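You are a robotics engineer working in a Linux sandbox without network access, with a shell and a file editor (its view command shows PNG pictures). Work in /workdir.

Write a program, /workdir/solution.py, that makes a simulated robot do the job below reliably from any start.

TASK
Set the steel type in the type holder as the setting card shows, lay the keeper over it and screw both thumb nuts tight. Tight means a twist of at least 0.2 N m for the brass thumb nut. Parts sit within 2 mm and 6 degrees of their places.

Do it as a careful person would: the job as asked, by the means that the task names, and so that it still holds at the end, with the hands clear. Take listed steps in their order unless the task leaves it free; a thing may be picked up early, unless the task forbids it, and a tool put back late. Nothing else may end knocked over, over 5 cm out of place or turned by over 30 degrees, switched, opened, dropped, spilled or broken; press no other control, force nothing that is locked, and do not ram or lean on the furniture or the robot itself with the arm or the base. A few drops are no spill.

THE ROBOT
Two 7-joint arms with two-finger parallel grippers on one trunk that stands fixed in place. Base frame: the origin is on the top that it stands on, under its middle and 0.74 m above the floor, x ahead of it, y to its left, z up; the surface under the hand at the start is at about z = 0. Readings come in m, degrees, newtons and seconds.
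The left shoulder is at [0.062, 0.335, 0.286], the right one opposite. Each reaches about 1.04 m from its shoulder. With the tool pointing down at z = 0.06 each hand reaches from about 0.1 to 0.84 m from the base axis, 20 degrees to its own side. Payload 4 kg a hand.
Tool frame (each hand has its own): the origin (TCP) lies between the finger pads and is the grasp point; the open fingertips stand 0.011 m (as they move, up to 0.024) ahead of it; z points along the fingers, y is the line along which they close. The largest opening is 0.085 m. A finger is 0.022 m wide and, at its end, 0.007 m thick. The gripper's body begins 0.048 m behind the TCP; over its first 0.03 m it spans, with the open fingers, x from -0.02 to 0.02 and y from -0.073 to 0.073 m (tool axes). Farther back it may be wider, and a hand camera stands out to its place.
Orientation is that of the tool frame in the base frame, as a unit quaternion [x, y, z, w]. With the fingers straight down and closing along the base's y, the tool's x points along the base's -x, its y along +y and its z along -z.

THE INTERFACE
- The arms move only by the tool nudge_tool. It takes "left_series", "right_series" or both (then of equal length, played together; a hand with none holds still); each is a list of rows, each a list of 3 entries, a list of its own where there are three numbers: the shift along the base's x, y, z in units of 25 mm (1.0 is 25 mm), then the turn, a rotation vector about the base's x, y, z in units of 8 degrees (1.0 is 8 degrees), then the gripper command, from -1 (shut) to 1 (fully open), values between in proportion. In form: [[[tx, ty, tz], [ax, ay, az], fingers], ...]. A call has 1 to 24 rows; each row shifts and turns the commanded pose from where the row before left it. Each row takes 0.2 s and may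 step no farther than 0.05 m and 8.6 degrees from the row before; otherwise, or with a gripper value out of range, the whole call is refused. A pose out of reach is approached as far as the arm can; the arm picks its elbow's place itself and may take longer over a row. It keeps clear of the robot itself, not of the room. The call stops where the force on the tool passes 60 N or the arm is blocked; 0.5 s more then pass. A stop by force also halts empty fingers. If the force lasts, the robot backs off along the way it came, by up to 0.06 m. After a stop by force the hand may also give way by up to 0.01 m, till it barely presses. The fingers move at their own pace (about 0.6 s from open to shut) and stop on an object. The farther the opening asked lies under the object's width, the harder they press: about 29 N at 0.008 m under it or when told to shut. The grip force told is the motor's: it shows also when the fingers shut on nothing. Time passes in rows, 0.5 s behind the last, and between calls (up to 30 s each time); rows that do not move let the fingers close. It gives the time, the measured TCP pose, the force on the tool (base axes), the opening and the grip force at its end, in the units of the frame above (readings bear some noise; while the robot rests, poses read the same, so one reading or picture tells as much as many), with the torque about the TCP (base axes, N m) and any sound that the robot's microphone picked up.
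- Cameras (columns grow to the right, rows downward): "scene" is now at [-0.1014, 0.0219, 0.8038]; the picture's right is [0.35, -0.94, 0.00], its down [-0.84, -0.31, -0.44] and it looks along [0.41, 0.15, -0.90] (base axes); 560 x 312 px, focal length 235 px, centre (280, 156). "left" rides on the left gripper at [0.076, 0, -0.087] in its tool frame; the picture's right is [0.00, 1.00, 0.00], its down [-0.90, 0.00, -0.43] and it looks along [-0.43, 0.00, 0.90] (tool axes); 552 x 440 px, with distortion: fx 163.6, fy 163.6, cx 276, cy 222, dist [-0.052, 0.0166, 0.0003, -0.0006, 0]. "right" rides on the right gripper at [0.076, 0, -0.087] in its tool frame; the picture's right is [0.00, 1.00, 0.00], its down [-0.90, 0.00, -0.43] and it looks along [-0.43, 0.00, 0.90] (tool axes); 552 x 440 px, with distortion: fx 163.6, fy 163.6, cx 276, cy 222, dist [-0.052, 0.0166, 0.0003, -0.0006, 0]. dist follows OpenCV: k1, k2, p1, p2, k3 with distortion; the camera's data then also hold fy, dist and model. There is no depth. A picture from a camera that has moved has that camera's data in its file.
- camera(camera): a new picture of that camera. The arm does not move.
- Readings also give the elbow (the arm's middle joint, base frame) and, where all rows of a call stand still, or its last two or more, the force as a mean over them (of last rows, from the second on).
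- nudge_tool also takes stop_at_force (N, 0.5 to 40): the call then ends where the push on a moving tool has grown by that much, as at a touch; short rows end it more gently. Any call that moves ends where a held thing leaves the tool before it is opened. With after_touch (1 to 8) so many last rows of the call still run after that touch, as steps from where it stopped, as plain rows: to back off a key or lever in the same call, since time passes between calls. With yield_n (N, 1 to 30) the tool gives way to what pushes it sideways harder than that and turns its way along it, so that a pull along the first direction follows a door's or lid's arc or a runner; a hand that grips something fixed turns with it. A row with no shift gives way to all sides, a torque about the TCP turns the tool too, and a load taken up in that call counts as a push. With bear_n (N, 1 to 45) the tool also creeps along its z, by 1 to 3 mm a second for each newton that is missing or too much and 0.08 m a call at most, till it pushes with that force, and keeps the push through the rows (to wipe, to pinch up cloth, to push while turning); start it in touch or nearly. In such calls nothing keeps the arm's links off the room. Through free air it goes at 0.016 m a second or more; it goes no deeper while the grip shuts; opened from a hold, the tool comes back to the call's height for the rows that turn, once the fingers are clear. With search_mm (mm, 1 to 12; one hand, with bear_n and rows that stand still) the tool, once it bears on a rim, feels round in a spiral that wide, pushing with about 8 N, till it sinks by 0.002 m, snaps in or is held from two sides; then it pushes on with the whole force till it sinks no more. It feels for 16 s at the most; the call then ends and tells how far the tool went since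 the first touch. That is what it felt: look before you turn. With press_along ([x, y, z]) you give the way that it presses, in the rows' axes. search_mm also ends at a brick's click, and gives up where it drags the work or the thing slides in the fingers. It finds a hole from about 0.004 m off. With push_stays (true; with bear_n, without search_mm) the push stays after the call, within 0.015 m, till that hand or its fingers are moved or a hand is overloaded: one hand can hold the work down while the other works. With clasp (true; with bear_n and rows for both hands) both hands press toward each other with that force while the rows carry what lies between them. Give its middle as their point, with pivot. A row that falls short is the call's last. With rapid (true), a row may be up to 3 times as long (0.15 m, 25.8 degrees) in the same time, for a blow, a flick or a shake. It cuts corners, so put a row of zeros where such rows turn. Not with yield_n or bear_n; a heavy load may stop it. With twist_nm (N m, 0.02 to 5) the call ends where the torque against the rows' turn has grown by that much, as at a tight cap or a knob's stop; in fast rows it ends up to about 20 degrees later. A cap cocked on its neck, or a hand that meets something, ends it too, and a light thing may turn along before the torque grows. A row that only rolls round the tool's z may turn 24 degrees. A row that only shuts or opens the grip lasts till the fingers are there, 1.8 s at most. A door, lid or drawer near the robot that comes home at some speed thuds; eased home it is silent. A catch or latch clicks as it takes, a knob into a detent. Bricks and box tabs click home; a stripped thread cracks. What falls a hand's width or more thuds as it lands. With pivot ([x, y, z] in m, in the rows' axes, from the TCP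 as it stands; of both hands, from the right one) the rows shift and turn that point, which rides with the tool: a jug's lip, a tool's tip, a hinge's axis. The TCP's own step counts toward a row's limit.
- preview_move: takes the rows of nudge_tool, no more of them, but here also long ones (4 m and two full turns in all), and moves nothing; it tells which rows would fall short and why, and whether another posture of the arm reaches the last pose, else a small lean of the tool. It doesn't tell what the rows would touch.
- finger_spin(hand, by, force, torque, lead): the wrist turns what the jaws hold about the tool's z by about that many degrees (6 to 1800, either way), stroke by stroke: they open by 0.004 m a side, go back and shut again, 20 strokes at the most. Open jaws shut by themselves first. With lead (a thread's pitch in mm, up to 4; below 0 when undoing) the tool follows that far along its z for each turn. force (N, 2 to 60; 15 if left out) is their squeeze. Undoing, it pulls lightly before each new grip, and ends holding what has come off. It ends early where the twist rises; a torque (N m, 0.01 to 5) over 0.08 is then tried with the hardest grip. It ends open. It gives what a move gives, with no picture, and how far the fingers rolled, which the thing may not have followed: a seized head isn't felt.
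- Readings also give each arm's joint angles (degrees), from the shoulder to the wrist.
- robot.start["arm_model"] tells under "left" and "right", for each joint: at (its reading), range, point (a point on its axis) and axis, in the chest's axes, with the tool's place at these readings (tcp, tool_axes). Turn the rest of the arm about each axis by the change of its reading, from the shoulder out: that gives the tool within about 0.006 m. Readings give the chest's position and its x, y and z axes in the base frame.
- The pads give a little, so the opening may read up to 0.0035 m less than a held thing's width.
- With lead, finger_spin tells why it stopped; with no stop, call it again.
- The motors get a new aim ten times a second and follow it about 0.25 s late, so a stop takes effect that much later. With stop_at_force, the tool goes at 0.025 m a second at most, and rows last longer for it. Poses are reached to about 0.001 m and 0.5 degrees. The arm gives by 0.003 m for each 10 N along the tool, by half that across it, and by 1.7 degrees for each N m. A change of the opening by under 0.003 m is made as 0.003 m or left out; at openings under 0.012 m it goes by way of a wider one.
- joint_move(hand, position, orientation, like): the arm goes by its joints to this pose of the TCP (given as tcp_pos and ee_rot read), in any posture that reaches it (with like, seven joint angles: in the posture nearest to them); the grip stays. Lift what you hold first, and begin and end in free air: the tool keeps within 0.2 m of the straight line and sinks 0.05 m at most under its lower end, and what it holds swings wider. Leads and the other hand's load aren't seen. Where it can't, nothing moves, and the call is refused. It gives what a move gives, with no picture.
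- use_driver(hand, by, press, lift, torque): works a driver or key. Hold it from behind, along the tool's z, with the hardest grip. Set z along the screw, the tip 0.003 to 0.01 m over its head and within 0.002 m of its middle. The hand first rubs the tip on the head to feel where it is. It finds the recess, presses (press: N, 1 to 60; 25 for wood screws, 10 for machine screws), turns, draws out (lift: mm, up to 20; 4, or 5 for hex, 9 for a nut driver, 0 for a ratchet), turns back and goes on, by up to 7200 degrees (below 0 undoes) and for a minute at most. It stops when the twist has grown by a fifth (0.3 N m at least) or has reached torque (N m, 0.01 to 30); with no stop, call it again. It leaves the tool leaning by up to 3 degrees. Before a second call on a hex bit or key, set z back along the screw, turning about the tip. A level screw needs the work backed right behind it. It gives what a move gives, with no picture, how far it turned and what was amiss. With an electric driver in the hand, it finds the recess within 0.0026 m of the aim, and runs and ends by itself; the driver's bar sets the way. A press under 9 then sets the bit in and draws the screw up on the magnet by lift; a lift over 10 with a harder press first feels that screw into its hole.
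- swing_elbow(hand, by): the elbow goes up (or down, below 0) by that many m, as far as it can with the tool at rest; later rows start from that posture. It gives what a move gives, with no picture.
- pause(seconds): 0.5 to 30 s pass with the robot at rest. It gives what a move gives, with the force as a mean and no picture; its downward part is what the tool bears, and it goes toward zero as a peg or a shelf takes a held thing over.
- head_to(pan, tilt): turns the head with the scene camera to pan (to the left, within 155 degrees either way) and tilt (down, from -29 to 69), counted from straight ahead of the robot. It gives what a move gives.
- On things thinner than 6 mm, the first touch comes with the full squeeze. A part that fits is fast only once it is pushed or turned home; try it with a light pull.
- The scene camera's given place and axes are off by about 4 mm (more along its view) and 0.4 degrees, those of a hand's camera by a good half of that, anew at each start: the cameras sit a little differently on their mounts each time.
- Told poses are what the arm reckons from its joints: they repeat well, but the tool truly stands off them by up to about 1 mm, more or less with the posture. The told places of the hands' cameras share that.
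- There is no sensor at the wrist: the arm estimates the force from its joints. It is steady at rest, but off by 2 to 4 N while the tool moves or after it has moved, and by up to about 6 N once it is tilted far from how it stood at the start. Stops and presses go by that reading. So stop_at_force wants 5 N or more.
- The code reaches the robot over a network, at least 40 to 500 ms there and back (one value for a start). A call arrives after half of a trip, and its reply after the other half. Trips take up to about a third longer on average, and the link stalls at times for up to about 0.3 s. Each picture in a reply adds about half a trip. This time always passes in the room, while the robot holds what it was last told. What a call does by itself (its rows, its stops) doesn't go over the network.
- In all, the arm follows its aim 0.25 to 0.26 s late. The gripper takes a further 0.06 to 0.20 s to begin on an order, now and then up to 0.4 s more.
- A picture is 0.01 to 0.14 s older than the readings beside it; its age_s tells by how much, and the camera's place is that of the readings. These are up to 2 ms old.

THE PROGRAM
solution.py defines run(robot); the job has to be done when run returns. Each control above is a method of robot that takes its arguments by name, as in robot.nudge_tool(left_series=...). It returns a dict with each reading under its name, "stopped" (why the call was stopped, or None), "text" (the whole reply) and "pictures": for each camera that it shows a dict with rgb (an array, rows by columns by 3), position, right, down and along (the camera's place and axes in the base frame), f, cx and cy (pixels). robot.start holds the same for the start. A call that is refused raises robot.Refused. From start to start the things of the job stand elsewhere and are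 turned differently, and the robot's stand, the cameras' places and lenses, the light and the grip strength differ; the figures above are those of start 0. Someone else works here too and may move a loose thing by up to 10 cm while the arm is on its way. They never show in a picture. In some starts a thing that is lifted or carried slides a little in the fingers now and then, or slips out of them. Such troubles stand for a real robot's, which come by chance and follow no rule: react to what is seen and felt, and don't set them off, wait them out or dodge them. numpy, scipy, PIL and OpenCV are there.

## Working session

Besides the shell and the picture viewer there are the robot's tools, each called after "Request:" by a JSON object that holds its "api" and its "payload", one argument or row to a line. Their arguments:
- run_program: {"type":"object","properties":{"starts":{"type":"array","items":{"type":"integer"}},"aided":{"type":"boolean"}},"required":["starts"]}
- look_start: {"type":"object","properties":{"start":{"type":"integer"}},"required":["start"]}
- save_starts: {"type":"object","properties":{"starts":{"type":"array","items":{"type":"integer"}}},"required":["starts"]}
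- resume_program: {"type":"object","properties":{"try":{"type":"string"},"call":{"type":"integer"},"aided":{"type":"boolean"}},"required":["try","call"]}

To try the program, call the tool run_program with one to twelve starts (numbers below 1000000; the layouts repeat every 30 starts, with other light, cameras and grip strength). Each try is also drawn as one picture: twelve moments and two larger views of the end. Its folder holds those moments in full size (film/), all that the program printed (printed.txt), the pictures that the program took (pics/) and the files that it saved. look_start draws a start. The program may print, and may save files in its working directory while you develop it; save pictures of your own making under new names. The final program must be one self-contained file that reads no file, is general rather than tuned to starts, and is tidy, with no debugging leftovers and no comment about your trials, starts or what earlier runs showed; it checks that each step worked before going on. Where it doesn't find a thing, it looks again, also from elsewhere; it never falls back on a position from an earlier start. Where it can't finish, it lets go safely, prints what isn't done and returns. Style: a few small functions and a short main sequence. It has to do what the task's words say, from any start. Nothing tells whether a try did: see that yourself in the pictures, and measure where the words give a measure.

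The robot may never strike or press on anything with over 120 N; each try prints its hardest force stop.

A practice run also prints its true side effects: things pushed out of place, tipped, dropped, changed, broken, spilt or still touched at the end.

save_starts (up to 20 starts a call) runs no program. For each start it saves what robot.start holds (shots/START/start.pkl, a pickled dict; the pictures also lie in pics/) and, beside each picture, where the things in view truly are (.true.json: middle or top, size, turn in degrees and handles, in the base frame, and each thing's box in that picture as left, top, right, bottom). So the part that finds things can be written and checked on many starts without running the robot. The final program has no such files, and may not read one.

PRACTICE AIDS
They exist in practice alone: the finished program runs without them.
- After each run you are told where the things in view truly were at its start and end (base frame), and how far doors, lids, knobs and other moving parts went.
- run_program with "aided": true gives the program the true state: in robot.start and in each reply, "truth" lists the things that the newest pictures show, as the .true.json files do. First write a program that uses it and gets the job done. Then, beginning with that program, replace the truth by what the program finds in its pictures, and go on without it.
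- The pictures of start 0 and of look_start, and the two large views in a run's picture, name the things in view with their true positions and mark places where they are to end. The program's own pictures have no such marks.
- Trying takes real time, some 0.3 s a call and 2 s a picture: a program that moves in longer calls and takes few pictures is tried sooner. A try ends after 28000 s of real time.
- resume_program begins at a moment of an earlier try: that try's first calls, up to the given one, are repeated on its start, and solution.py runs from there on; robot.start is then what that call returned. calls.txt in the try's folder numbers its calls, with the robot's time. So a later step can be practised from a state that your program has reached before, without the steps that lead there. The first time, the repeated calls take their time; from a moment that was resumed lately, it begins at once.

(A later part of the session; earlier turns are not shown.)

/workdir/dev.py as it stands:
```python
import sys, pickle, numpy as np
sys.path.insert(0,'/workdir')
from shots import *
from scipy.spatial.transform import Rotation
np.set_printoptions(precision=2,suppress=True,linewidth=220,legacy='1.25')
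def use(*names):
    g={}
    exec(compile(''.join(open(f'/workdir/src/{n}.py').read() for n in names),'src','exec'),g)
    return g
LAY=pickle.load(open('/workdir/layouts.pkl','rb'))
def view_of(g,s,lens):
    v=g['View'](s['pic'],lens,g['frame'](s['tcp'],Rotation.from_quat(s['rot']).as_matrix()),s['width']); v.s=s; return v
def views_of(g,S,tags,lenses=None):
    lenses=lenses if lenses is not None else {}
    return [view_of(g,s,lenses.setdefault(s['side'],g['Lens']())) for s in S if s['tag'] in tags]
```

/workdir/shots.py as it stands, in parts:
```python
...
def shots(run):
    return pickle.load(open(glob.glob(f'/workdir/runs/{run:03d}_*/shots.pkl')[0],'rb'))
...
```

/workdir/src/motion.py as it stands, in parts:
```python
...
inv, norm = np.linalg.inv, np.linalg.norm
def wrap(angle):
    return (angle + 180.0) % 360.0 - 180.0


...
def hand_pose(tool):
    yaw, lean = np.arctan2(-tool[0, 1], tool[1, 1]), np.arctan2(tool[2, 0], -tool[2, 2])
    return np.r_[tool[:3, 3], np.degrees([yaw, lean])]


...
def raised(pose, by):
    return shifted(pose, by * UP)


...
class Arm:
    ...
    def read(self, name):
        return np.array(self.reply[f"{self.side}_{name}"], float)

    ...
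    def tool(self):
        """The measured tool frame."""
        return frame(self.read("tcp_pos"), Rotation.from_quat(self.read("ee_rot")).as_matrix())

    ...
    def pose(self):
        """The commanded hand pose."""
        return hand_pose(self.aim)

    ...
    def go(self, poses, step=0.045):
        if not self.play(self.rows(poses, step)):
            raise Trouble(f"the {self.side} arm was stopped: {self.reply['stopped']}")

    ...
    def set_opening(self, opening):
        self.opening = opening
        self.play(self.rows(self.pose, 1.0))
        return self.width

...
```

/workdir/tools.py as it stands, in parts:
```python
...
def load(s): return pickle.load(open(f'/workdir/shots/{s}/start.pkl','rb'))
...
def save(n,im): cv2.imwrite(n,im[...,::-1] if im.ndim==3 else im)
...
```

```bash
cd /workdir && cat shots.py py; ls runs | tail -40; nproc; free -g; cat runs/015_start0/log.txt | tail -60
```

```text
import pickle, glob, cv2, numpy as np
from tools import *
def shots(run):
    return pickle.load(open(glob.glob(f'/workdir/runs/{run:03d}_*/shots.pkl')[0],'rb'))
def show(S,out,crop=(176,120,376,320),k=2.5,cols=4,gamma=0.7):
    ims=[]
    for s in S:
        im=s['pic']['rgb'][crop[1]:crop[3],crop[0]:crop[2]]
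        im=(255*(im/255.)**gamma).astype(np.uint8)
        im=up(im,k); cv2.putText(im,f"{s['tag']} {s.get('name','')} {s['side'][0]} {s.get('turn','')} {s.get('lean','')}",(5,16),0,.55,(255,255,0),1); ims.append(im)
    while len(ims)%cols: ims.append(np.zeros_like(ims[0]))
    save(out,np.vstack([np.hstack(ims[i:i+cols]) for i in range(0,len(ims),cols)]))
def all_runs(*nums):
    for n in nums:
        for f in sorted(glob.glob(f'/workdir/runs/{n:03d}_*/shots.pkl')):
            yield f.split('/')[-2], pickle.load(open(f,'rb'))
def cam_axes(p): return np.array([p['right'],p['down'],p['along']]).T
#!/bin/bash
cd /workdir; PYTHONPATH=/workdir:$PYTHONPATH OMP_NUM_THREADS=1 OPENBLAS_NUM_THREADS=1 exec python3 "$@"
009_start1
009_start3
009_start6
010_start6
011_start10
011_start11
011_start12
011_start13
011_start14
011_start15
011_start16
011_start6
011_start7
011_start8
012_start21
012_start22
012_start24
012_start26
012_start29
012_start4
013_start24
014_start0
014_start2
014_start22
015_start0
015_start2
015_start22
015_start26
015_start3
016_start0
016_start22
016_start26
016_start3
017_start3
018_start26
019_start22
020_start0
021_start0
022_start0
023_start0
2
               total        used        free      shared  buff/cache   available
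Mem:               3           0           3           0           0           3
Swap:              0           0           0
[767s 628]      glyph stands_in_pocket 0.97 [-0.0, -0.2] figure seven type err [-0.5, 0.4, -0.2] yaw 0.0 tilt 0
[767s 628]      glyph stands_in_pocket 0.95 [0.2, -0.0] figure three type err [-0.3, 0.2, -0.2] yaw 0.0 tilt 0
[767s 628]      glyph stands_in_pocket 0.95 [0.0, 0.2] figure five type err [-0.1, 0.4, -0.2] yaw 0.0 tilt 0
[767s 628]      glyph stands_in_pocket 0.97 [0.0, 0.2] figure two type err [-0.1, 0.4, -0.2] yaw 0.0 tilt 0
[767s 628]      glyph stands_in_pocket 0.95 [0.0, 0.2] dash type err [-0.1, 0.4, -0.2] yaw 0.0 tilt 0
[767s 628]      glyph stands_in_pocket 0.97 [-0.0, -0.2] figure seven type err [-0.5, 0.4, -0.2] yaw 0.0 tilt 0
[767s 628]      glyph stands_in_pocket 0.96 [0.2, 0.0] figure four type err [-0.3, 0.2, -0.2] yaw 0.0 tilt 0
[767s 628]      glyph stands_in_pocket 0.97 [-0.0, -0.0] letter l type err [-0.3, 0.4, -0.2] yaw 0.0 tilt 0
[767s 628]      glyph stands_in_pocket 0.97 [-0.0, -0.2] letter p type err [-0.5, 0.4, -0.2] yaw 0.0 tilt 0
[771s 632]      align find_again 0.87 [0.8, 1.8, 0.0] [ 0.    0.   -0.93]
[771s 632] find_again keeper True type keeper err [-0.1, 0.7, 0.3] yaw 0.1 tilt 0 shot 107
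[776s 635] == call 566 keeper ('right', 'pick', array([  0.35,   0.23,   0.04, -75.93,  -0.  ]), 'goal', [244.7, 230.4, 36.3], 'cost', 0, 'of', 4, 'q', [52, 56, -27, 57, 23, 71, 29])
[779s 638]      align confirm 0.97 [0.6, 0.1, 0.0] [ 0.    0.   -0.04]
[779s 638]   confirm ([0.3, -0.6, 0.0], 'type keeper err [0.2, 0.1, 0.3] yaw 0.0 tilt 0') shot 108
[786s 644]   picked w 0.034
[794s 652]      align take_aim 0.88 [0.2, 0.3, 0.1] [ 0.    0.   -0.05]
[794s 652]      align see_held 0.95 [-0.1, -0.3, -1.0] [-0.04 -0.16  0.08]
[794s 652]   aim shot 110 change [0.1, -0.3, 1.0] [ 0.04 -0.16 -0.08] | held type keeper err [-0.1, -0.4, -0.7] yaw 0.3 tilt 7 | base type holder err [-0.0, 0.2] yaw -0.0 tilt 0 z -0.1
[802s 660]   HOVER keeper centre [0.0, 0.0, 59.0] foot [-0.0, -0.0, 56.5] tilt 0 est 0.4 yaw 0.0 cam [-1.0, -0.0] zerr -0.8
[805s 664]   felt to 35.8 F [ 0.4 -1.4  3.2]
[822s 677]      align is_seated 0.95 [-0.1, 0.1, 0.0] [0.   0.   0.04]
[822s 677]      align is_seated 0.9 [-0.3, -0.0, -0.8] [0.   0.16 0.29]
[822s 677]   seated True [-0.3, -0.1, -0.8] 0.2 type keeper err [-0.1, -0.5, -0.9] yaw 0.3 tilt 0 type holder err [0.0, 0.3] yaw 0.0 tilt 0
[829s 683]      align find_again 1.0 [0.3, -1.4, 0.0] [ 0.  0. -0.]
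[829s 683] find_again nut True brass thumb nut err [-0.2, 0.1, 0.0] yaw 97.0 tilt 0 shot 114
[833s 685] == call 606 nut ('right', 'pick', array([  0.34,   0.03,   0.03, 160.  ,  -0.  ]), 'goal', [245.0, 335.3, 52.9], 'cost', 1, 'of', 224, 'q', [54, 34, 4, 100, -3, 46, -69])
[836s 688]      align confirm 1.0 [0.1, -0.1, 0.0] [ 0.  0. -0.]
[836s 688]   confirm ([0.1, -0.1, 0.0], 'brass thumb nut err [-0.0, 0.0, 0.0] yaw 97.0 tilt 0') shot 115
[844s 693]   picked w 0.0279
[855s 705]      align take_aim 0.95 [-0.3, 0.1, 0.1] [ 0.   -0.    0.06]
[855s 705]      align see_held 1.0 [0.2, -0.4, -0.3] [-0.  0. -0.]
[855s 706]   aim shot 117 change [0.3, 0.3, 0.3] [0. 0. 0.] | held brass thumb nut err [-0.0, 0.5, 0.4] yaw 97.2 tilt 0 | base type keeper err [0.1, -0.1, -0.8] yaw 0.3 tilt 0 z 35.7
[862s 713]   HOVER nut centre [-1.0, 0.0, 64.0] foot [-1.0, -0.0, 56.0] tilt 0 est 0.3 yaw -177.0 cam [-0.2, -1.0] zerr 0.2
[864s 715]     # 629 nudge_tool STOP stopped in row 6 (right hand): the force on the tool changed by as much as was asked; the commanded pose now l
[866s 716]   felt to 48.9 F [-0.4 -1.6  7.1]
[930s 778]     # 631 spin [244.5, 336.6, 75.4] 0.0415 ['fingers rolled: 970.0']
[1002s 852]     # 632 spin [243.8, 335.8, 72.9] 0.0415 ['fingers rolled: 910.0']
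[1061s 927]     # 633 spin [243.9, 337.8, 71.1] 0.0415 ['fingers rolled: 540.0']
[1140s 1021]     # 634 finger_spin STOP the twist at the wrist rose to the torque asked for
[1140s 1021]     # 634 spin [244.8, 335.9, 68.8] 0.0415 ['fingers rolled: 306.0', 'stopped: the twist at the wrist rose to the torque asked for']
[1140s 1021]   tighten True 40.1
[1156s 1033]      align is_seated 0.95 [-0.0, -0.3, 0.0] [0.   0.   0.15]
[1156s 1033]      align is_seated 0.59 [-0.1, -0.2, 1.6] [ 0.  0. -0.]
[1156s 1033]   seated False [-0.1, 0.4, 1.6] 0.0 brass thumb nut err [0.8, -0.6, 2.0] yaw -172.0 tilt 0 type holder err [-0.3, 0.3] yaw 0.2 tilt 0
[1156s 1033] TROUBLE a thumb nut is not tight on the keeper call 643
[1166s 1040]      align find_again 0.95 [-2.9, -0.1, 0.0] [0.   0.   0.15]
[1166s 1040] find_again holder True type holder err [-0.4, 0.2] yaw 0.2 tilt 0 shot 121
[1172s 1044]      align find_again 0.0 [0.0, 0.0, 0.0] [0. 0. 0.]
[1172s 1044]      align find_again 0.0 [0.0, 0.0, 0.0] [0. 0. 0.]
[1172s 1044] find_again nut False brass thumb nut err [0.7, -0.7, 2.0] yaw -172.0 tilt 0 shot 122
[1175s 1047]      align find_again 0.0 [0.0, 0.0, 0.0] [0. 0. 0.]
[1175s 1047] find_again nut False brass thumb nut err [0.7, -0.7, 2.0] yaw -172.0 tilt 0 shot 123
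[1180s 1050]      align find_again 0.39 [-2.6, -2.3, 0.0] [0. 0. 0.]
[1180s 1050]      align find_again 0.35 [3.6, 2.1, 0.0] [ 0.  0. -0.]
[1180s 1050]      align find_again 0.31 [-3.9, -1.3, 0.0] [0. 0. 0.]
[1180s 1050] find_again nut False brass thumb nut err [0.7, -0.7, 2.0] yaw -172.0 tilt 0 shot 124
[1184s 1053]      align find_again 0.0 [0.0, 0.0, 0.0] [0. 0. 0.]
[1184s 1053] find_again nut False brass thumb nut err [0.7, -0.7, 2.0] yaw -172.0 tilt 0 shot 125
[1184s 1053] TROUBLE the nut is not to be found call 661
[1199s 1062] end
```

View /workdir/start0/pics/000_scene.png

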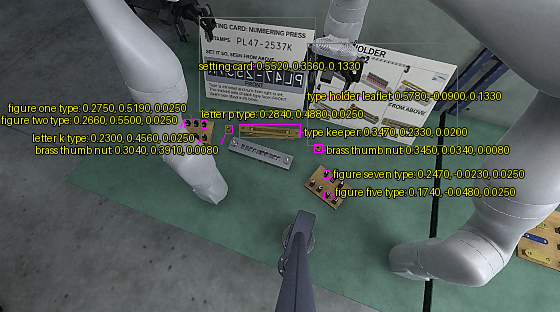

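```bash
cd /workdir && sed -n '/^def run/,$p' solution.py; tail -5 runs/015_start0/calls.txt; grep -n "finger_spin" runs/015_start0/calls.txt runs/015_start2/calls.txt | cut -c1-250; ls runs/015_start2; cat runs/015_start2/printed.txt | tail -20; grep -n "spin\|felt to" runs/015_start2/log.txt | tail -16; cat runs/022_start0/printed.txt | head -60
```

```text
def run(robot):
    np.set_printoptions(precision=2,suppress=True,linewidth=200)
    a=Arm(robot,'right'); log=open('log.txt','w')
    def tr():
        T=robot.camera(camera='right')['truth']
        return [(t['centre'][2],t['yaw']) for t in T if t['name'] in('brass thumb nut',) and t['centre'][2]>.02][0]
    print(tr(),a.pose,file=log)
    home=np.array([.245,.336,.0690,a.pose[3],0]); a.opening=.042
    def regrip(z=0,yaw=0):
        a.set_opening(.042); a.go(home+[0,0,z,yaw,0]); a.go(a.pose); a.set_opening(0)
    y=tr()[1]
    left=(y-82)%360
    if left>75:
        regrip(); a.go(home+[0,0,0,-min(left-70,170),0]); print('pre',tr(),file=log)
    regrip(); print(a.width,a.read('finger_force'),tr(),file=log)
    for d in range(0,-130,-5):
        a.go(home+[0,0,0,d,0])
        print(d,round(wrap(hand_pose(a.tool)[3]-home[3])-d,2),a.read('ft_torque')[2],a.width,tr(),file=log); log.flush()
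    for z in (0,-.005,.004):
        for tw in (.2,.25,.3,.35,.4,.5):
            regrip(z); y0=a.pose[3]
            a.reply=robot.nudge_tool(right_series=[[[0,0,0],[0,0,-.3],-1]]*20,twist_nm=tw); a.aim=a.tool
            print(z,tw,bool(a.reply['stopped']),round(wrap(a.pose[3]-y0),1),a.read('ft_torque')[2],a.width,tr(),file=log); log.flush()
661 1184.3 s camera
662 1186.2 s pause
663 1192.5 s nudge_tool
664 1197.3 s nudge_tool
665 1199.2 s swing_elbow
runs/015_start0/calls.txt:631:631 929.8 s finger_spin
runs/015_start0/calls.txt:632:632 1001.8 s finger_spin
runs/015_start0/calls.txt:633:633 1061.1 s finger_spin
runs/015_start0/calls.txt:634:634 1140.1 s finger_spin
runs/015_start2/calls.txt:524:524 798.4 s finger_spin
runs/015_start2/calls.txt:525:525 858.0 s finger_spin
runs/015_start2/calls.txt:526:526 909.4 s finger_spin
runs/015_start2/calls.txt:572:572 1047.5 s finger_spin
runs/015_start2/calls.txt:573:573 1119.0 s finger_spin
runs/015_start2/calls.txt:574:574 1156.0 s finger_spin
calls.txt
film
film.png
log.txt
pics
printed.txt
shots.pkl
solution.py
137:[466s 370]   felt to 22.5 F [ 0.5 -0.7  1.3]
145:[484s 388]   felt to 17.4 F [ 2.6 -0.7 -0.1]
158:[525s 420]   felt to 17.4 F [-0.5 -0.7 -2.5]
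171:[567s 452]   felt to 17.0 F [ 1.2 -1.5  0.5]
184:[602s 483]   felt to 16.9 F [-2.3 -1.2 -0.5]
208:[669s 531]   felt to 36.2 F [1.2 0.  3.4]
224:[733s 591]   felt to 49.3 F [ 1.   1.8 -0.5]
225:[798s 680]     # 524 spin [245.9, 235.9, 73.2] 0.0416 ['fingers rolled: 980.0']
226:[858s 751]     # 525 spin [246.3, 236.0, 70.4] 0.0416 ['fingers rolled: 720.0']
227:[909s 813]     # 526 finger_spin STOP the twist at the wrist rose to the torque asked for
228:[909s 813]     # 526 spin [245.5, 235.8, 68.6] 0.0412 ['fingers rolled: 450.0', 'stopped: the twist at the wrist rose to the torque asked for']
245:[983s 869]   felt to 47.9 F [-0.4 -0.1  0.4]
246:[1048s 944]     # 572 spin [245.4, 23.5, 74.2] 0.0416 ['fingers rolled: 1030.0']
247:[1119s 1025]     # 573 spin [244.8, 23.5, 71.2] 0.0416 ['fingers rolled: 900.0']
248:[1156s 1071]     # 574 finger_spin STOP the twist at the wrist rose to the torque asked for
249:[1156s 1071]     # 574 spin [244.5, 22.5, 69.9] 0.0416 ['fingers rolled: 244.0', 'stopped: the twist at the wrist rose to the torque asked for']
```

```bash
cd /workdir && cat src/motion.py src/camera.py src/things.py > solution.py && cat >> solution.py <<'EOF'


def run(robot):
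    np.set_printoptions(precision=3,suppress=True,linewidth=200)
    side='right' if robot.start['right_tcp_pos'][2]<.1 else 'left'
    a=Arm(robot,side); log=open('log.txt','w')
    def P(*x): print(*x,file=log); log.flush()
    def tr():
        T=robot.camera(camera=side)['truth']
        t=min([t for t in T if t['name']=='brass thumb nut'],key=lambda t:norm(np.array(t['centre'])-a.tool[:3,3]))
        return t
    P(robot.start['text'])
    t=tr(); P(t)
    q=a.read('joint angles')[6]; P('q7',q,a.pose)
    a.opening=.045
    yaw0=a.pose[3]+ (q-(-60))   # provisional
    a.go(raised(a.pose,.02)); a.go(a.pose+[0,0,0,10,0]); q2=a.read('joint angles')[6]; s=np.sign(q2-q); P('sign',s)
    yaw0=a.pose[3]+s*(s*70-q2)
    a.go(np.array([[*a.pose[:3],y,0] for y in np.linspace(a.pose[3],yaw0,8)]))
    home=np.array([t['centre'][0],t['centre'][1],.0690,yaw0,0])
    def T(): 
        a.reply=robot.pause(seconds=.5); return round(float(a.read('ft_torque')[2]),3)
    def series(tag,base):
        out=[T()]; lag=[]
        for d in (2,4,7,10,15,20,30,45,60,90):
            a.go(base+[0,0,0,-d,0]); out.append(T()); lag.append(round(wrap(hand_pose(a.tool)[3]-base[3])+d,2))
        P(tag,out,'lag',lag,'w',a.width,a.read('finger_force'),tr()['yaw'])
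    a.go(raised(home,.025)); series('free',raised(home,.025)); a.go(raised(home,.025))
    for z in (0,-.005,.004):
        a.go(raised(home,z)); a.go(a.pose); a.set_opening(0); series(f'grip{z}',raised(home,z))
        a.set_opening(.045); P('open',T()); a.go(raised(home,z))
    for tw in (.15,.2,.25,.3,.35):
      for z in (.025,0):
        a.go(raised(home,z)); a.set_opening(0 if z==0 else .045); y0=a.pose[3]; t0=T()
        a.reply=robot.nudge_tool(**{side+'_series':[[[0,0,0],[0,0,-.5],-1 if z==0 else .06]]*20},twist_nm=tw); st=a.reply['stopped']; a.aim=a.tool
        P(z,tw,bool(st),round(wrap(a.pose[3]-y0),1),t0,T(),a.width,tr()['yaw'])
        a.set_opening(.045); a.go(raised(home,z))
EOF
```

```text
(no output)
```

Request:
{"api": "resume_program", "payload": {
  "try": "runs/015_start0",
  "call": 634,
  "aided": true
}}

```text
start 0: the program ran to its end; ended at 1382 s after 192 calls; force stops 0; side effects: none; picture: runs/024_start0/film.png
truly, at the start (base frame, m): figure seven type middle [0.204, 0.548, 0.025], turned -74.0 degrees; dash type middle [0.221, 0.487, 0.025], turned -74.0 degrees; letter k type middle [0.23, 0.456, 0.025], turned -74.0 degrees; figure two type middle [0.266, 0.55, 0.025], turned -74.0 degrees; letter p type middle [0.284, 0.488, 0.025], turned -74.0 degrees; figure three type middle [0.185, -0.018, 0.025], turned -110.0 degrees; figure five type middle [0.174, -0.048, 0.025], turned -110.0 degrees; letter l type middle [0.163, -0.078, 0.025], turned -110.0 degrees; figure seven type middle [0.247, -0.023, 0.025], turned -110.0 degrees; figure four type middle [0.225, -0.083, 0.025], turned -110.0 degrees; type keeper middle [0.347, 0.233, 0.02], turned -76.0 degrees; brass thumb nut middle [0.304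, 0.391, 0.008], turned -78.0 degrees; brass thumb nut middle [0.345, 0.034, 0.008], turned -97.0 degrees; setting card middle [0.552, 0.366, 0.133], turned -80.0 degrees; figure one type middle [0.275, 0.519, 0.025], turned -74.0 degrees; type holder leaflet middle [0.578, -0.09, 0.133], turned -89.0 degrees
truly, at the end (base frame, m): figure two type middle [0.245, 0.238, 0.027], turned -90.0 degrees; letter p type middle [0.245, 0.158, 0.027], turned -90.0 degrees; figure three type middle [0.245, 0.27, 0.027], turned -90.0 degrees; figure five type middle [0.245, 0.254, 0.027], turned -90.0 degrees; letter l type middle [0.245, 0.174, 0.027], turned -90.0 degrees; figure seven type middle [0.245, 0.206, 0.027], turned -90.0 degrees; figure four type middle [0.245, 0.19, 0.027], turned -90.0 degrees; type keeper middle [0.245, 0.231, 0.039], turned -90.0 degrees; brass thumb nut middle [0.304, 0.391, 0.008], turned -78.0 degrees; brass thumb nut middle [0.244, 0.336, 0.049], turned 77.0 degrees; type holder middle [0.245, 0.23, 0.027], turned -90.0 degrees; keeper rest middle [0.347, 0.233, 0.009], turned -76.0 degrees; type block middle [0.246, 0.51, 0.008], turned -74.0 degrees; letter e type middle [0.212, 0.518, 0.025], turned -74.0 degrees; figure one type middle [0.274, 0.519, 0.025], turned -74.0 degrees; setting card middle [0.552, 0.366, 0.133], turned -80.0 degrees
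```

```bash
cd /workdir && cat runs/024_start0/log.txt | cut -c1-600
```

```text
clock: 1140.1
left_tcp_pos: [0.1676, 0.7352, 0.3099]
left_ee_rot: [0.794, 0.607, -0.001, 0.0]
left_ft_force: [-0.7, -1.5, -1.4]
left_mean force: [-0.74, -1.43, -1.35]
left_ft_torque: [0.32, -0.07, -0.08]
left_width: 0.0279
left_finger_force: 0.1
left_joint angles: [-78.0, 15.8, -3.5, 87.3, 1.0, 77.0, -0.5]
left_elbow: [0.0791, 0.443, 0.691]
right_tcp_pos: [0.2451, 0.336, 0.0689]
right_ee_rot: [-0.044, 0.999, 0.004, 0.001]
right_ft_force: [-0.3, -0.3, 0.5]
right_mean force: [-0.18, -0.44, 0.4]
right_ft_torque: [0.01, -0.07, -0.02]
right_width: 0.0415
right_finger_force: 0.0
right_joint angles: [67.4, 68.2, -26.0, 37.8, 24.7, 77.0, 101.7]
right_elbow: [0.215, 0.028, 0.444]
chest position: [0.0002, -0.0, 0.2855]
chest axes: [[1.0, 0.0, 0.0], [0.0, 1.0, 0.0], [0.0, 0.0, 1.0]]
head pan, tilt: [20.4, 64.0]
fingers rolled: 306.0
strokes: 8
stopped: the twist at the wrist rose to the torque asked for
{'name': 'brass thumb nut', 'centre': [0.244, 0.336, 0.049], 'size': [0.027, 0.027, 0.016], 'yaw': 82.0, 'tilt': 0, 'foot_top_z': [0.041, 0.057]}
q7 101.7 [ 0.245  0.336  0.069  5.044 -0.135]
sign 1.0
free [0.01, 0.03, -0.07, -0.1, -0.11, -0.07, -0.05, -0.09, -0.09, -0.11, -0.07] lag [np.float64(0.23), np.float64(0.31), np.float64(0.45), np.float64(0.11), np.float64(0.37), np.float64(0.39), np.float64(0.34), np.float64(0.29), np.float64(0.06), np.float64(0.5)] w 0.0449 0.0 82.0
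grip0 [0.01, 0.05, 0.14, 0.07, 0.11, -0.06, -0.1, 0.04, -0.18, 0.04, -0.1] lag [np.float64(0.23), np.float64(0.45), np.float64(0.7), np.float64(0.84), np.float64(0.47), np.float64(0.39), np.float64(0.34), np.float64(0.19), np.float64(0.38), np.float64(0.4)] w 0.0275 29.0 80.0
open -0.03
grip-0.005 [-0.1, -0.06, -0.08, -0.02, 0.04, -0.11, -0.13, 0.15, 0.05, 0.14, -0.03] lag [np.float64(0.46), np.float64(0.31), np.float64(0.23), np.float64(0.58), np.float64(0.22), np.float64(0.13), np.float64(0.75), np.float64(0.45), np.float64(0.62), np.float64(0.24)] w 0.0275 28.9 77.0
open -0.16
grip0.004 [-0.13, -0.06, -0.12, -0.01, 0.11, 0.12, 0.12, -0.08, -0.04, 0.07, -0.05] lag [np.float64(0.45), np.float64(0.2), np.float64(0.45), np.float64(0.58), np.float64(0.47), np.float64(0.54), np.float64(0.34), np.float64(0.29), np.float64(0.54), np.float64(0.24)] w 0.0279 29.3 76.0
open -0.1
0.025 0.15 False -79.9 -0.06 -0.12 0.0449 76.0
0 0.15 True -1.0 -0.14 -0.08 0.0279 76.0
0.025 0.2 False -79.9 -0.01 -0.06 0.0449 76.0
0 0.2 True -5.2 -0.08 -0.14 0.0275 77.0
0.025 0.25 False -79.6 -0.08 -0.09 0.0449 77.0
0 0.25 True -4.2 -0.18 -0.12 0.0275 77.0
0.025 0.3 False -79.6 -0.13 -0.13 0.0456 77.0
0 0.3 True -11.1 -0.03 -0.04 0.0275 77.0
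0.025 0.35 False -79.9 -0.09 -0.02 0.0449 77.0
0 0.35 True -9.2 -0.09 0.06 0.0275 77.0
```

```bash
cd /workdir && ls runs/019_start22 runs/019_start22/pics | head -30; cat tools.py; ./py - <<'EOF'
from dev import *
S=pickle.load(open('runs/015_start22/shots.pkl','rb'))
print(len(S)); print([(i,s['tag'],s['call']) for i,s in enumerate(S)][-16:])
EOF
tail -30 runs/015_start22/log.txt | cut -c1-220
```

```text
runs/019_start22:
calls.txt
film
film.png
log.txt
pics
printed.txt
solution.py

runs/019_start22/pics:
163_left.json
163_left.png
169_left.json
169_left.png
171_left.json
171_left.png
177_left.json
177_left.png
179_left.json
179_left.png
185_left.json
185_left.png
187_left.json
187_left.png
192_left.json
192_left.png
194_left.json
194_left.png
200_left.json
200_left.png
import cv2, numpy as np, pickle, json
def load(s): return pickle.load(open(f'/workdir/shots/{s}/start.pkl','rb'))
def up(im,k): return cv2.resize(im,None,fx=k,fy=k,interpolation=cv2.INTER_CUBIC)
def save(n,im): cv2.imwrite(n,im[...,::-1] if im.ndim==3 else im)
def rd(n): return cv2.imread(n)[...,::-1].copy()
def sheet(files,out,k=1.5,cols=2,crop=None,flip=True):
    ims=[]
    for f in files:
        im=rd(f) if isinstance(f,str) else f
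        if crop: im=im[crop[1]:crop[3],crop[0]:crop[2]]
        if flip: im=im[::-1,::-1]
        im=up(np.ascontiguousarray(im),k)
        if isinstance(f,str): cv2.putText(im,f.split('/')[-1][:-4],(5,16),0,.5,(255,255,0),1)
        ims.append(im)
    while len(ims)%cols: ims.append(np.zeros_like(ims[0]))
    save(out,np.vstack([np.hstack(ims[i:i+cols]) for i in range(0,len(ims),cols)]))
def pic(path):
    c=json.load(open(path[:-4]+'.json')); c={k:(np.array(v) if isinstance(v,list) else v) for k,v in c.items()}; c['rgb']=rd(path); return c
def project(c,P):
    d=np.asarray(P,float)-c['position']; z=d@c['along']; x=d@c['right']/z; y=d@c['down']/z
    k1,k2,p1,p2,k3=c.get('dist',np.zeros(5)); r=x*x+y*y; s=1+r*(k1+r*(k2+r*k3))
    return np.stack([c['f']*(x*s+2*p1*x*y+p2*(r+2*x*x))+c['cx'],c.get('fy',c['f'])*(y*s+p1*(r+2*y*y)+2*p2*x*y)+c['cy']],-1)
def ortho(c,cx,cy,z,w,h,res=.0002,yaw=0):
    u,v=np.meshgrid((np.arange(int(w/res))+.5)*res-w/2,(np.arange(int(h/res))+.5)*res-h/2)
    a=np.radians(yaw); X=-v;Y=-u
    P=np.stack([cx+X*np.cos(a)-Y*np.sin(a),cy+X*np.sin(a)+Y*np.cos(a),z+0*u],-1)
    m=project(c,P).astype(np.float32)
    im=cv2.remap(c['rgb'],m[...,0],m[...,1],cv2.INTER_CUBIC)
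    return im
def grid(im,res,step=.01):
    im=im.copy();h,w=im.shape[:2]
    for i in range(-40,41):
        x=int(round(w/2+i*step/res));y=int(round(h/2+i*step/res))
        if 0<=x<w: im[::6,x]=(255,0,0) if i else (255,255,0)
        if 0<=y<h: im[y,::6]=(255,0,0) if i else (255,255,0)
    return im
63
[(47, 'set_type/persist', 258), (48, 'pick_up/new', 264), (49, 'take_aim/new', 273), (50, 'take_aim/new', 276), (51, '_before_feel/new', 285), (52, 'take_aim/new', 290), (53, 'take_aim/new', 293), (54, '_before_feel/new', 302), (55, 'set_type/persist', 307), (56, 'pick_up/new', 313), (57, 'views/locate', 326), (58, 'pick_up/new', 332), (59, 'views/locate', 336), (60, 'pick_up/new', 342), (61, 'views/locate', 346), (62, 'pick_up/new', 352)]
[404s 326]      foot 0.94 [-0.0, -0.2, 0.2]
[404s 326]   aim shot 53 change [0.1, 0.1, 0.1] [ 0.02  0.15 -0.  ] | held figure seven type err [-1.4, -0.1, -2.4] yaw 0.9 tilt 3 | base type holder err [-1.1, -0.4] yaw -0.0 tilt 0 z -0.2
[412s 335]   HOVER type centre [1.0, 0.0, 47.0] foot [1.1, 0.7, 28.0] tilt 2 est 2.3 yaw -1.0 cam [1.0, -0.0] zerr -1.5
[414s 337]   felt to 16.0 F [-0.3  0.2  0.5]
[418s 340]      glyph stands_in_pocket 0.94 [-0.0, -0.2] figure seven type err [-1.3, -0.4, -0.2] yaw -0.0 tilt 0
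[423s 343] == call 310 type ('left', 'pick', array([  0.21,  -0.44,   0.05, 123.91,  16.  ]), 'goal', [243.9, -130.4, 7.8], 'cost', 29, 'of', 8, 'q', [75, 73, -37, 24, 44, 75, -35])
[425s 345]      glyph confirm 0.94 [-0.0, -0.6] 
[425s 345]   confirm ([-0.5, -0.3, 0.0], 'figure three type err [-1.3, -0.4, -0.0] yaw -0.1 tilt 0') shot 56
[434s 350]   picked w 0.0169
[436s 353]     # 322 nudge_tool STOP stopped in row 10 (left hand): the held thing left the tool; the commanded pose is now the measured one
[436s 353] TROUBLE a part slipped out of the fingers call 322
[443s 358]      align find_again 1.0 [-0.3, -0.0, 0.0] [0.   0.   0.02]
[443s 358] find_again holder True type holder err [-1.1, -0.1] yaw 0.0 tilt 0 shot 57
[448s 361] == call 329 type ('left', 'pick', array([ 0.3 , -0.15,  0.13, 98.54, -0.7 ]), 'goal', [243.9, -130.1, 7.8], 'cost', 0, 'of', 76, 'q', [37, 47, -53, 75, 37, 77, -8])
[450s 363]      glyph confirm 0.11 [1.8, -3.2] 
[450s 363]   confirm None shot 58
[450s 363] TROUBLE the type is no longer where it was call 332
[456s 367]      align find_again 1.0 [-0.0, -0.2, 0.0] [ 0.    0.   -0.01]
[456s 367] find_again holder True type holder err [-1.3, -0.1] yaw -0.0 tilt 0 shot 59
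[461s 370] == call 339 type ('left', 'pick', array([ 0.3 , -0.15,  0.13, 98.54, -0.7 ]), 'goal', [243.7, -130.1, 7.8], 'cost', 0, 'of', 76, 'q', [37, 47, -53, 75, 37, 77, -9])
[464s 372]      glyph confirm 0.1 [5.0, -3.2] 
[464s 372]   confirm None shot 60
[464s 372] TROUBLE the type is no longer where it was call 342
[470s 376]      align find_again 1.0 [0.1, 0.2, 0.0] [0. 0. 0.]
[470s 376] find_again holder True type holder err [-1.1, -0.2] yaw 0.0 tilt 0 shot 61
[475s 379] == call 349 type ('left', 'pick', array([ 0.3 , -0.15,  0.13, 98.54, -0.7 ]), 'goal', [243.9, -130.2, 7.8], 'cost', 0, 'of', 76, 'q', [38, 46, -52, 75, 36, 76, -8])
[477s 381]      glyph confirm 0.1 [4.4, -3.4] 
[477s 381]   confirm None shot 62
[477s 381] TROUBLE the type is no longer where it was call 352
[487s 387] end
```

```bash
cd /workdir && ./py - <<'EOF'
from dev import *
S=pickle.load(open('runs/015_start22/shots.pkl','rb'))
ims=[]
for i in (57,58):
    im=S[i]['pic']['rgb'][40:300,100:452]
    ims.append(up((255*(im/255.)**.7).astype(np.uint8),2.6))
save('tmp/a.png',np.vstack(ims))
print(S[57]['truth'][0]); print([t for t in S[57]['truth'] if 'three' in t['name']])
EOF
```

```text
{'name': 'figure seven type', 'centre': [0.141, 0.078, 0.025], 'size': [0.012, 0.017, 0.038], 'yaw': -60.0, 'tilt': 0, 'foot_top_z': [0.006, 0.044]}
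[{'name': 'figure three type', 'centre': [0.296, -0.184, 0.006], 'size': [0.012, 0.017, 0.038], 'yaw': 101.0, 'tilt': 90, 'foot_top_z': [0.0, 0.013]}]
```

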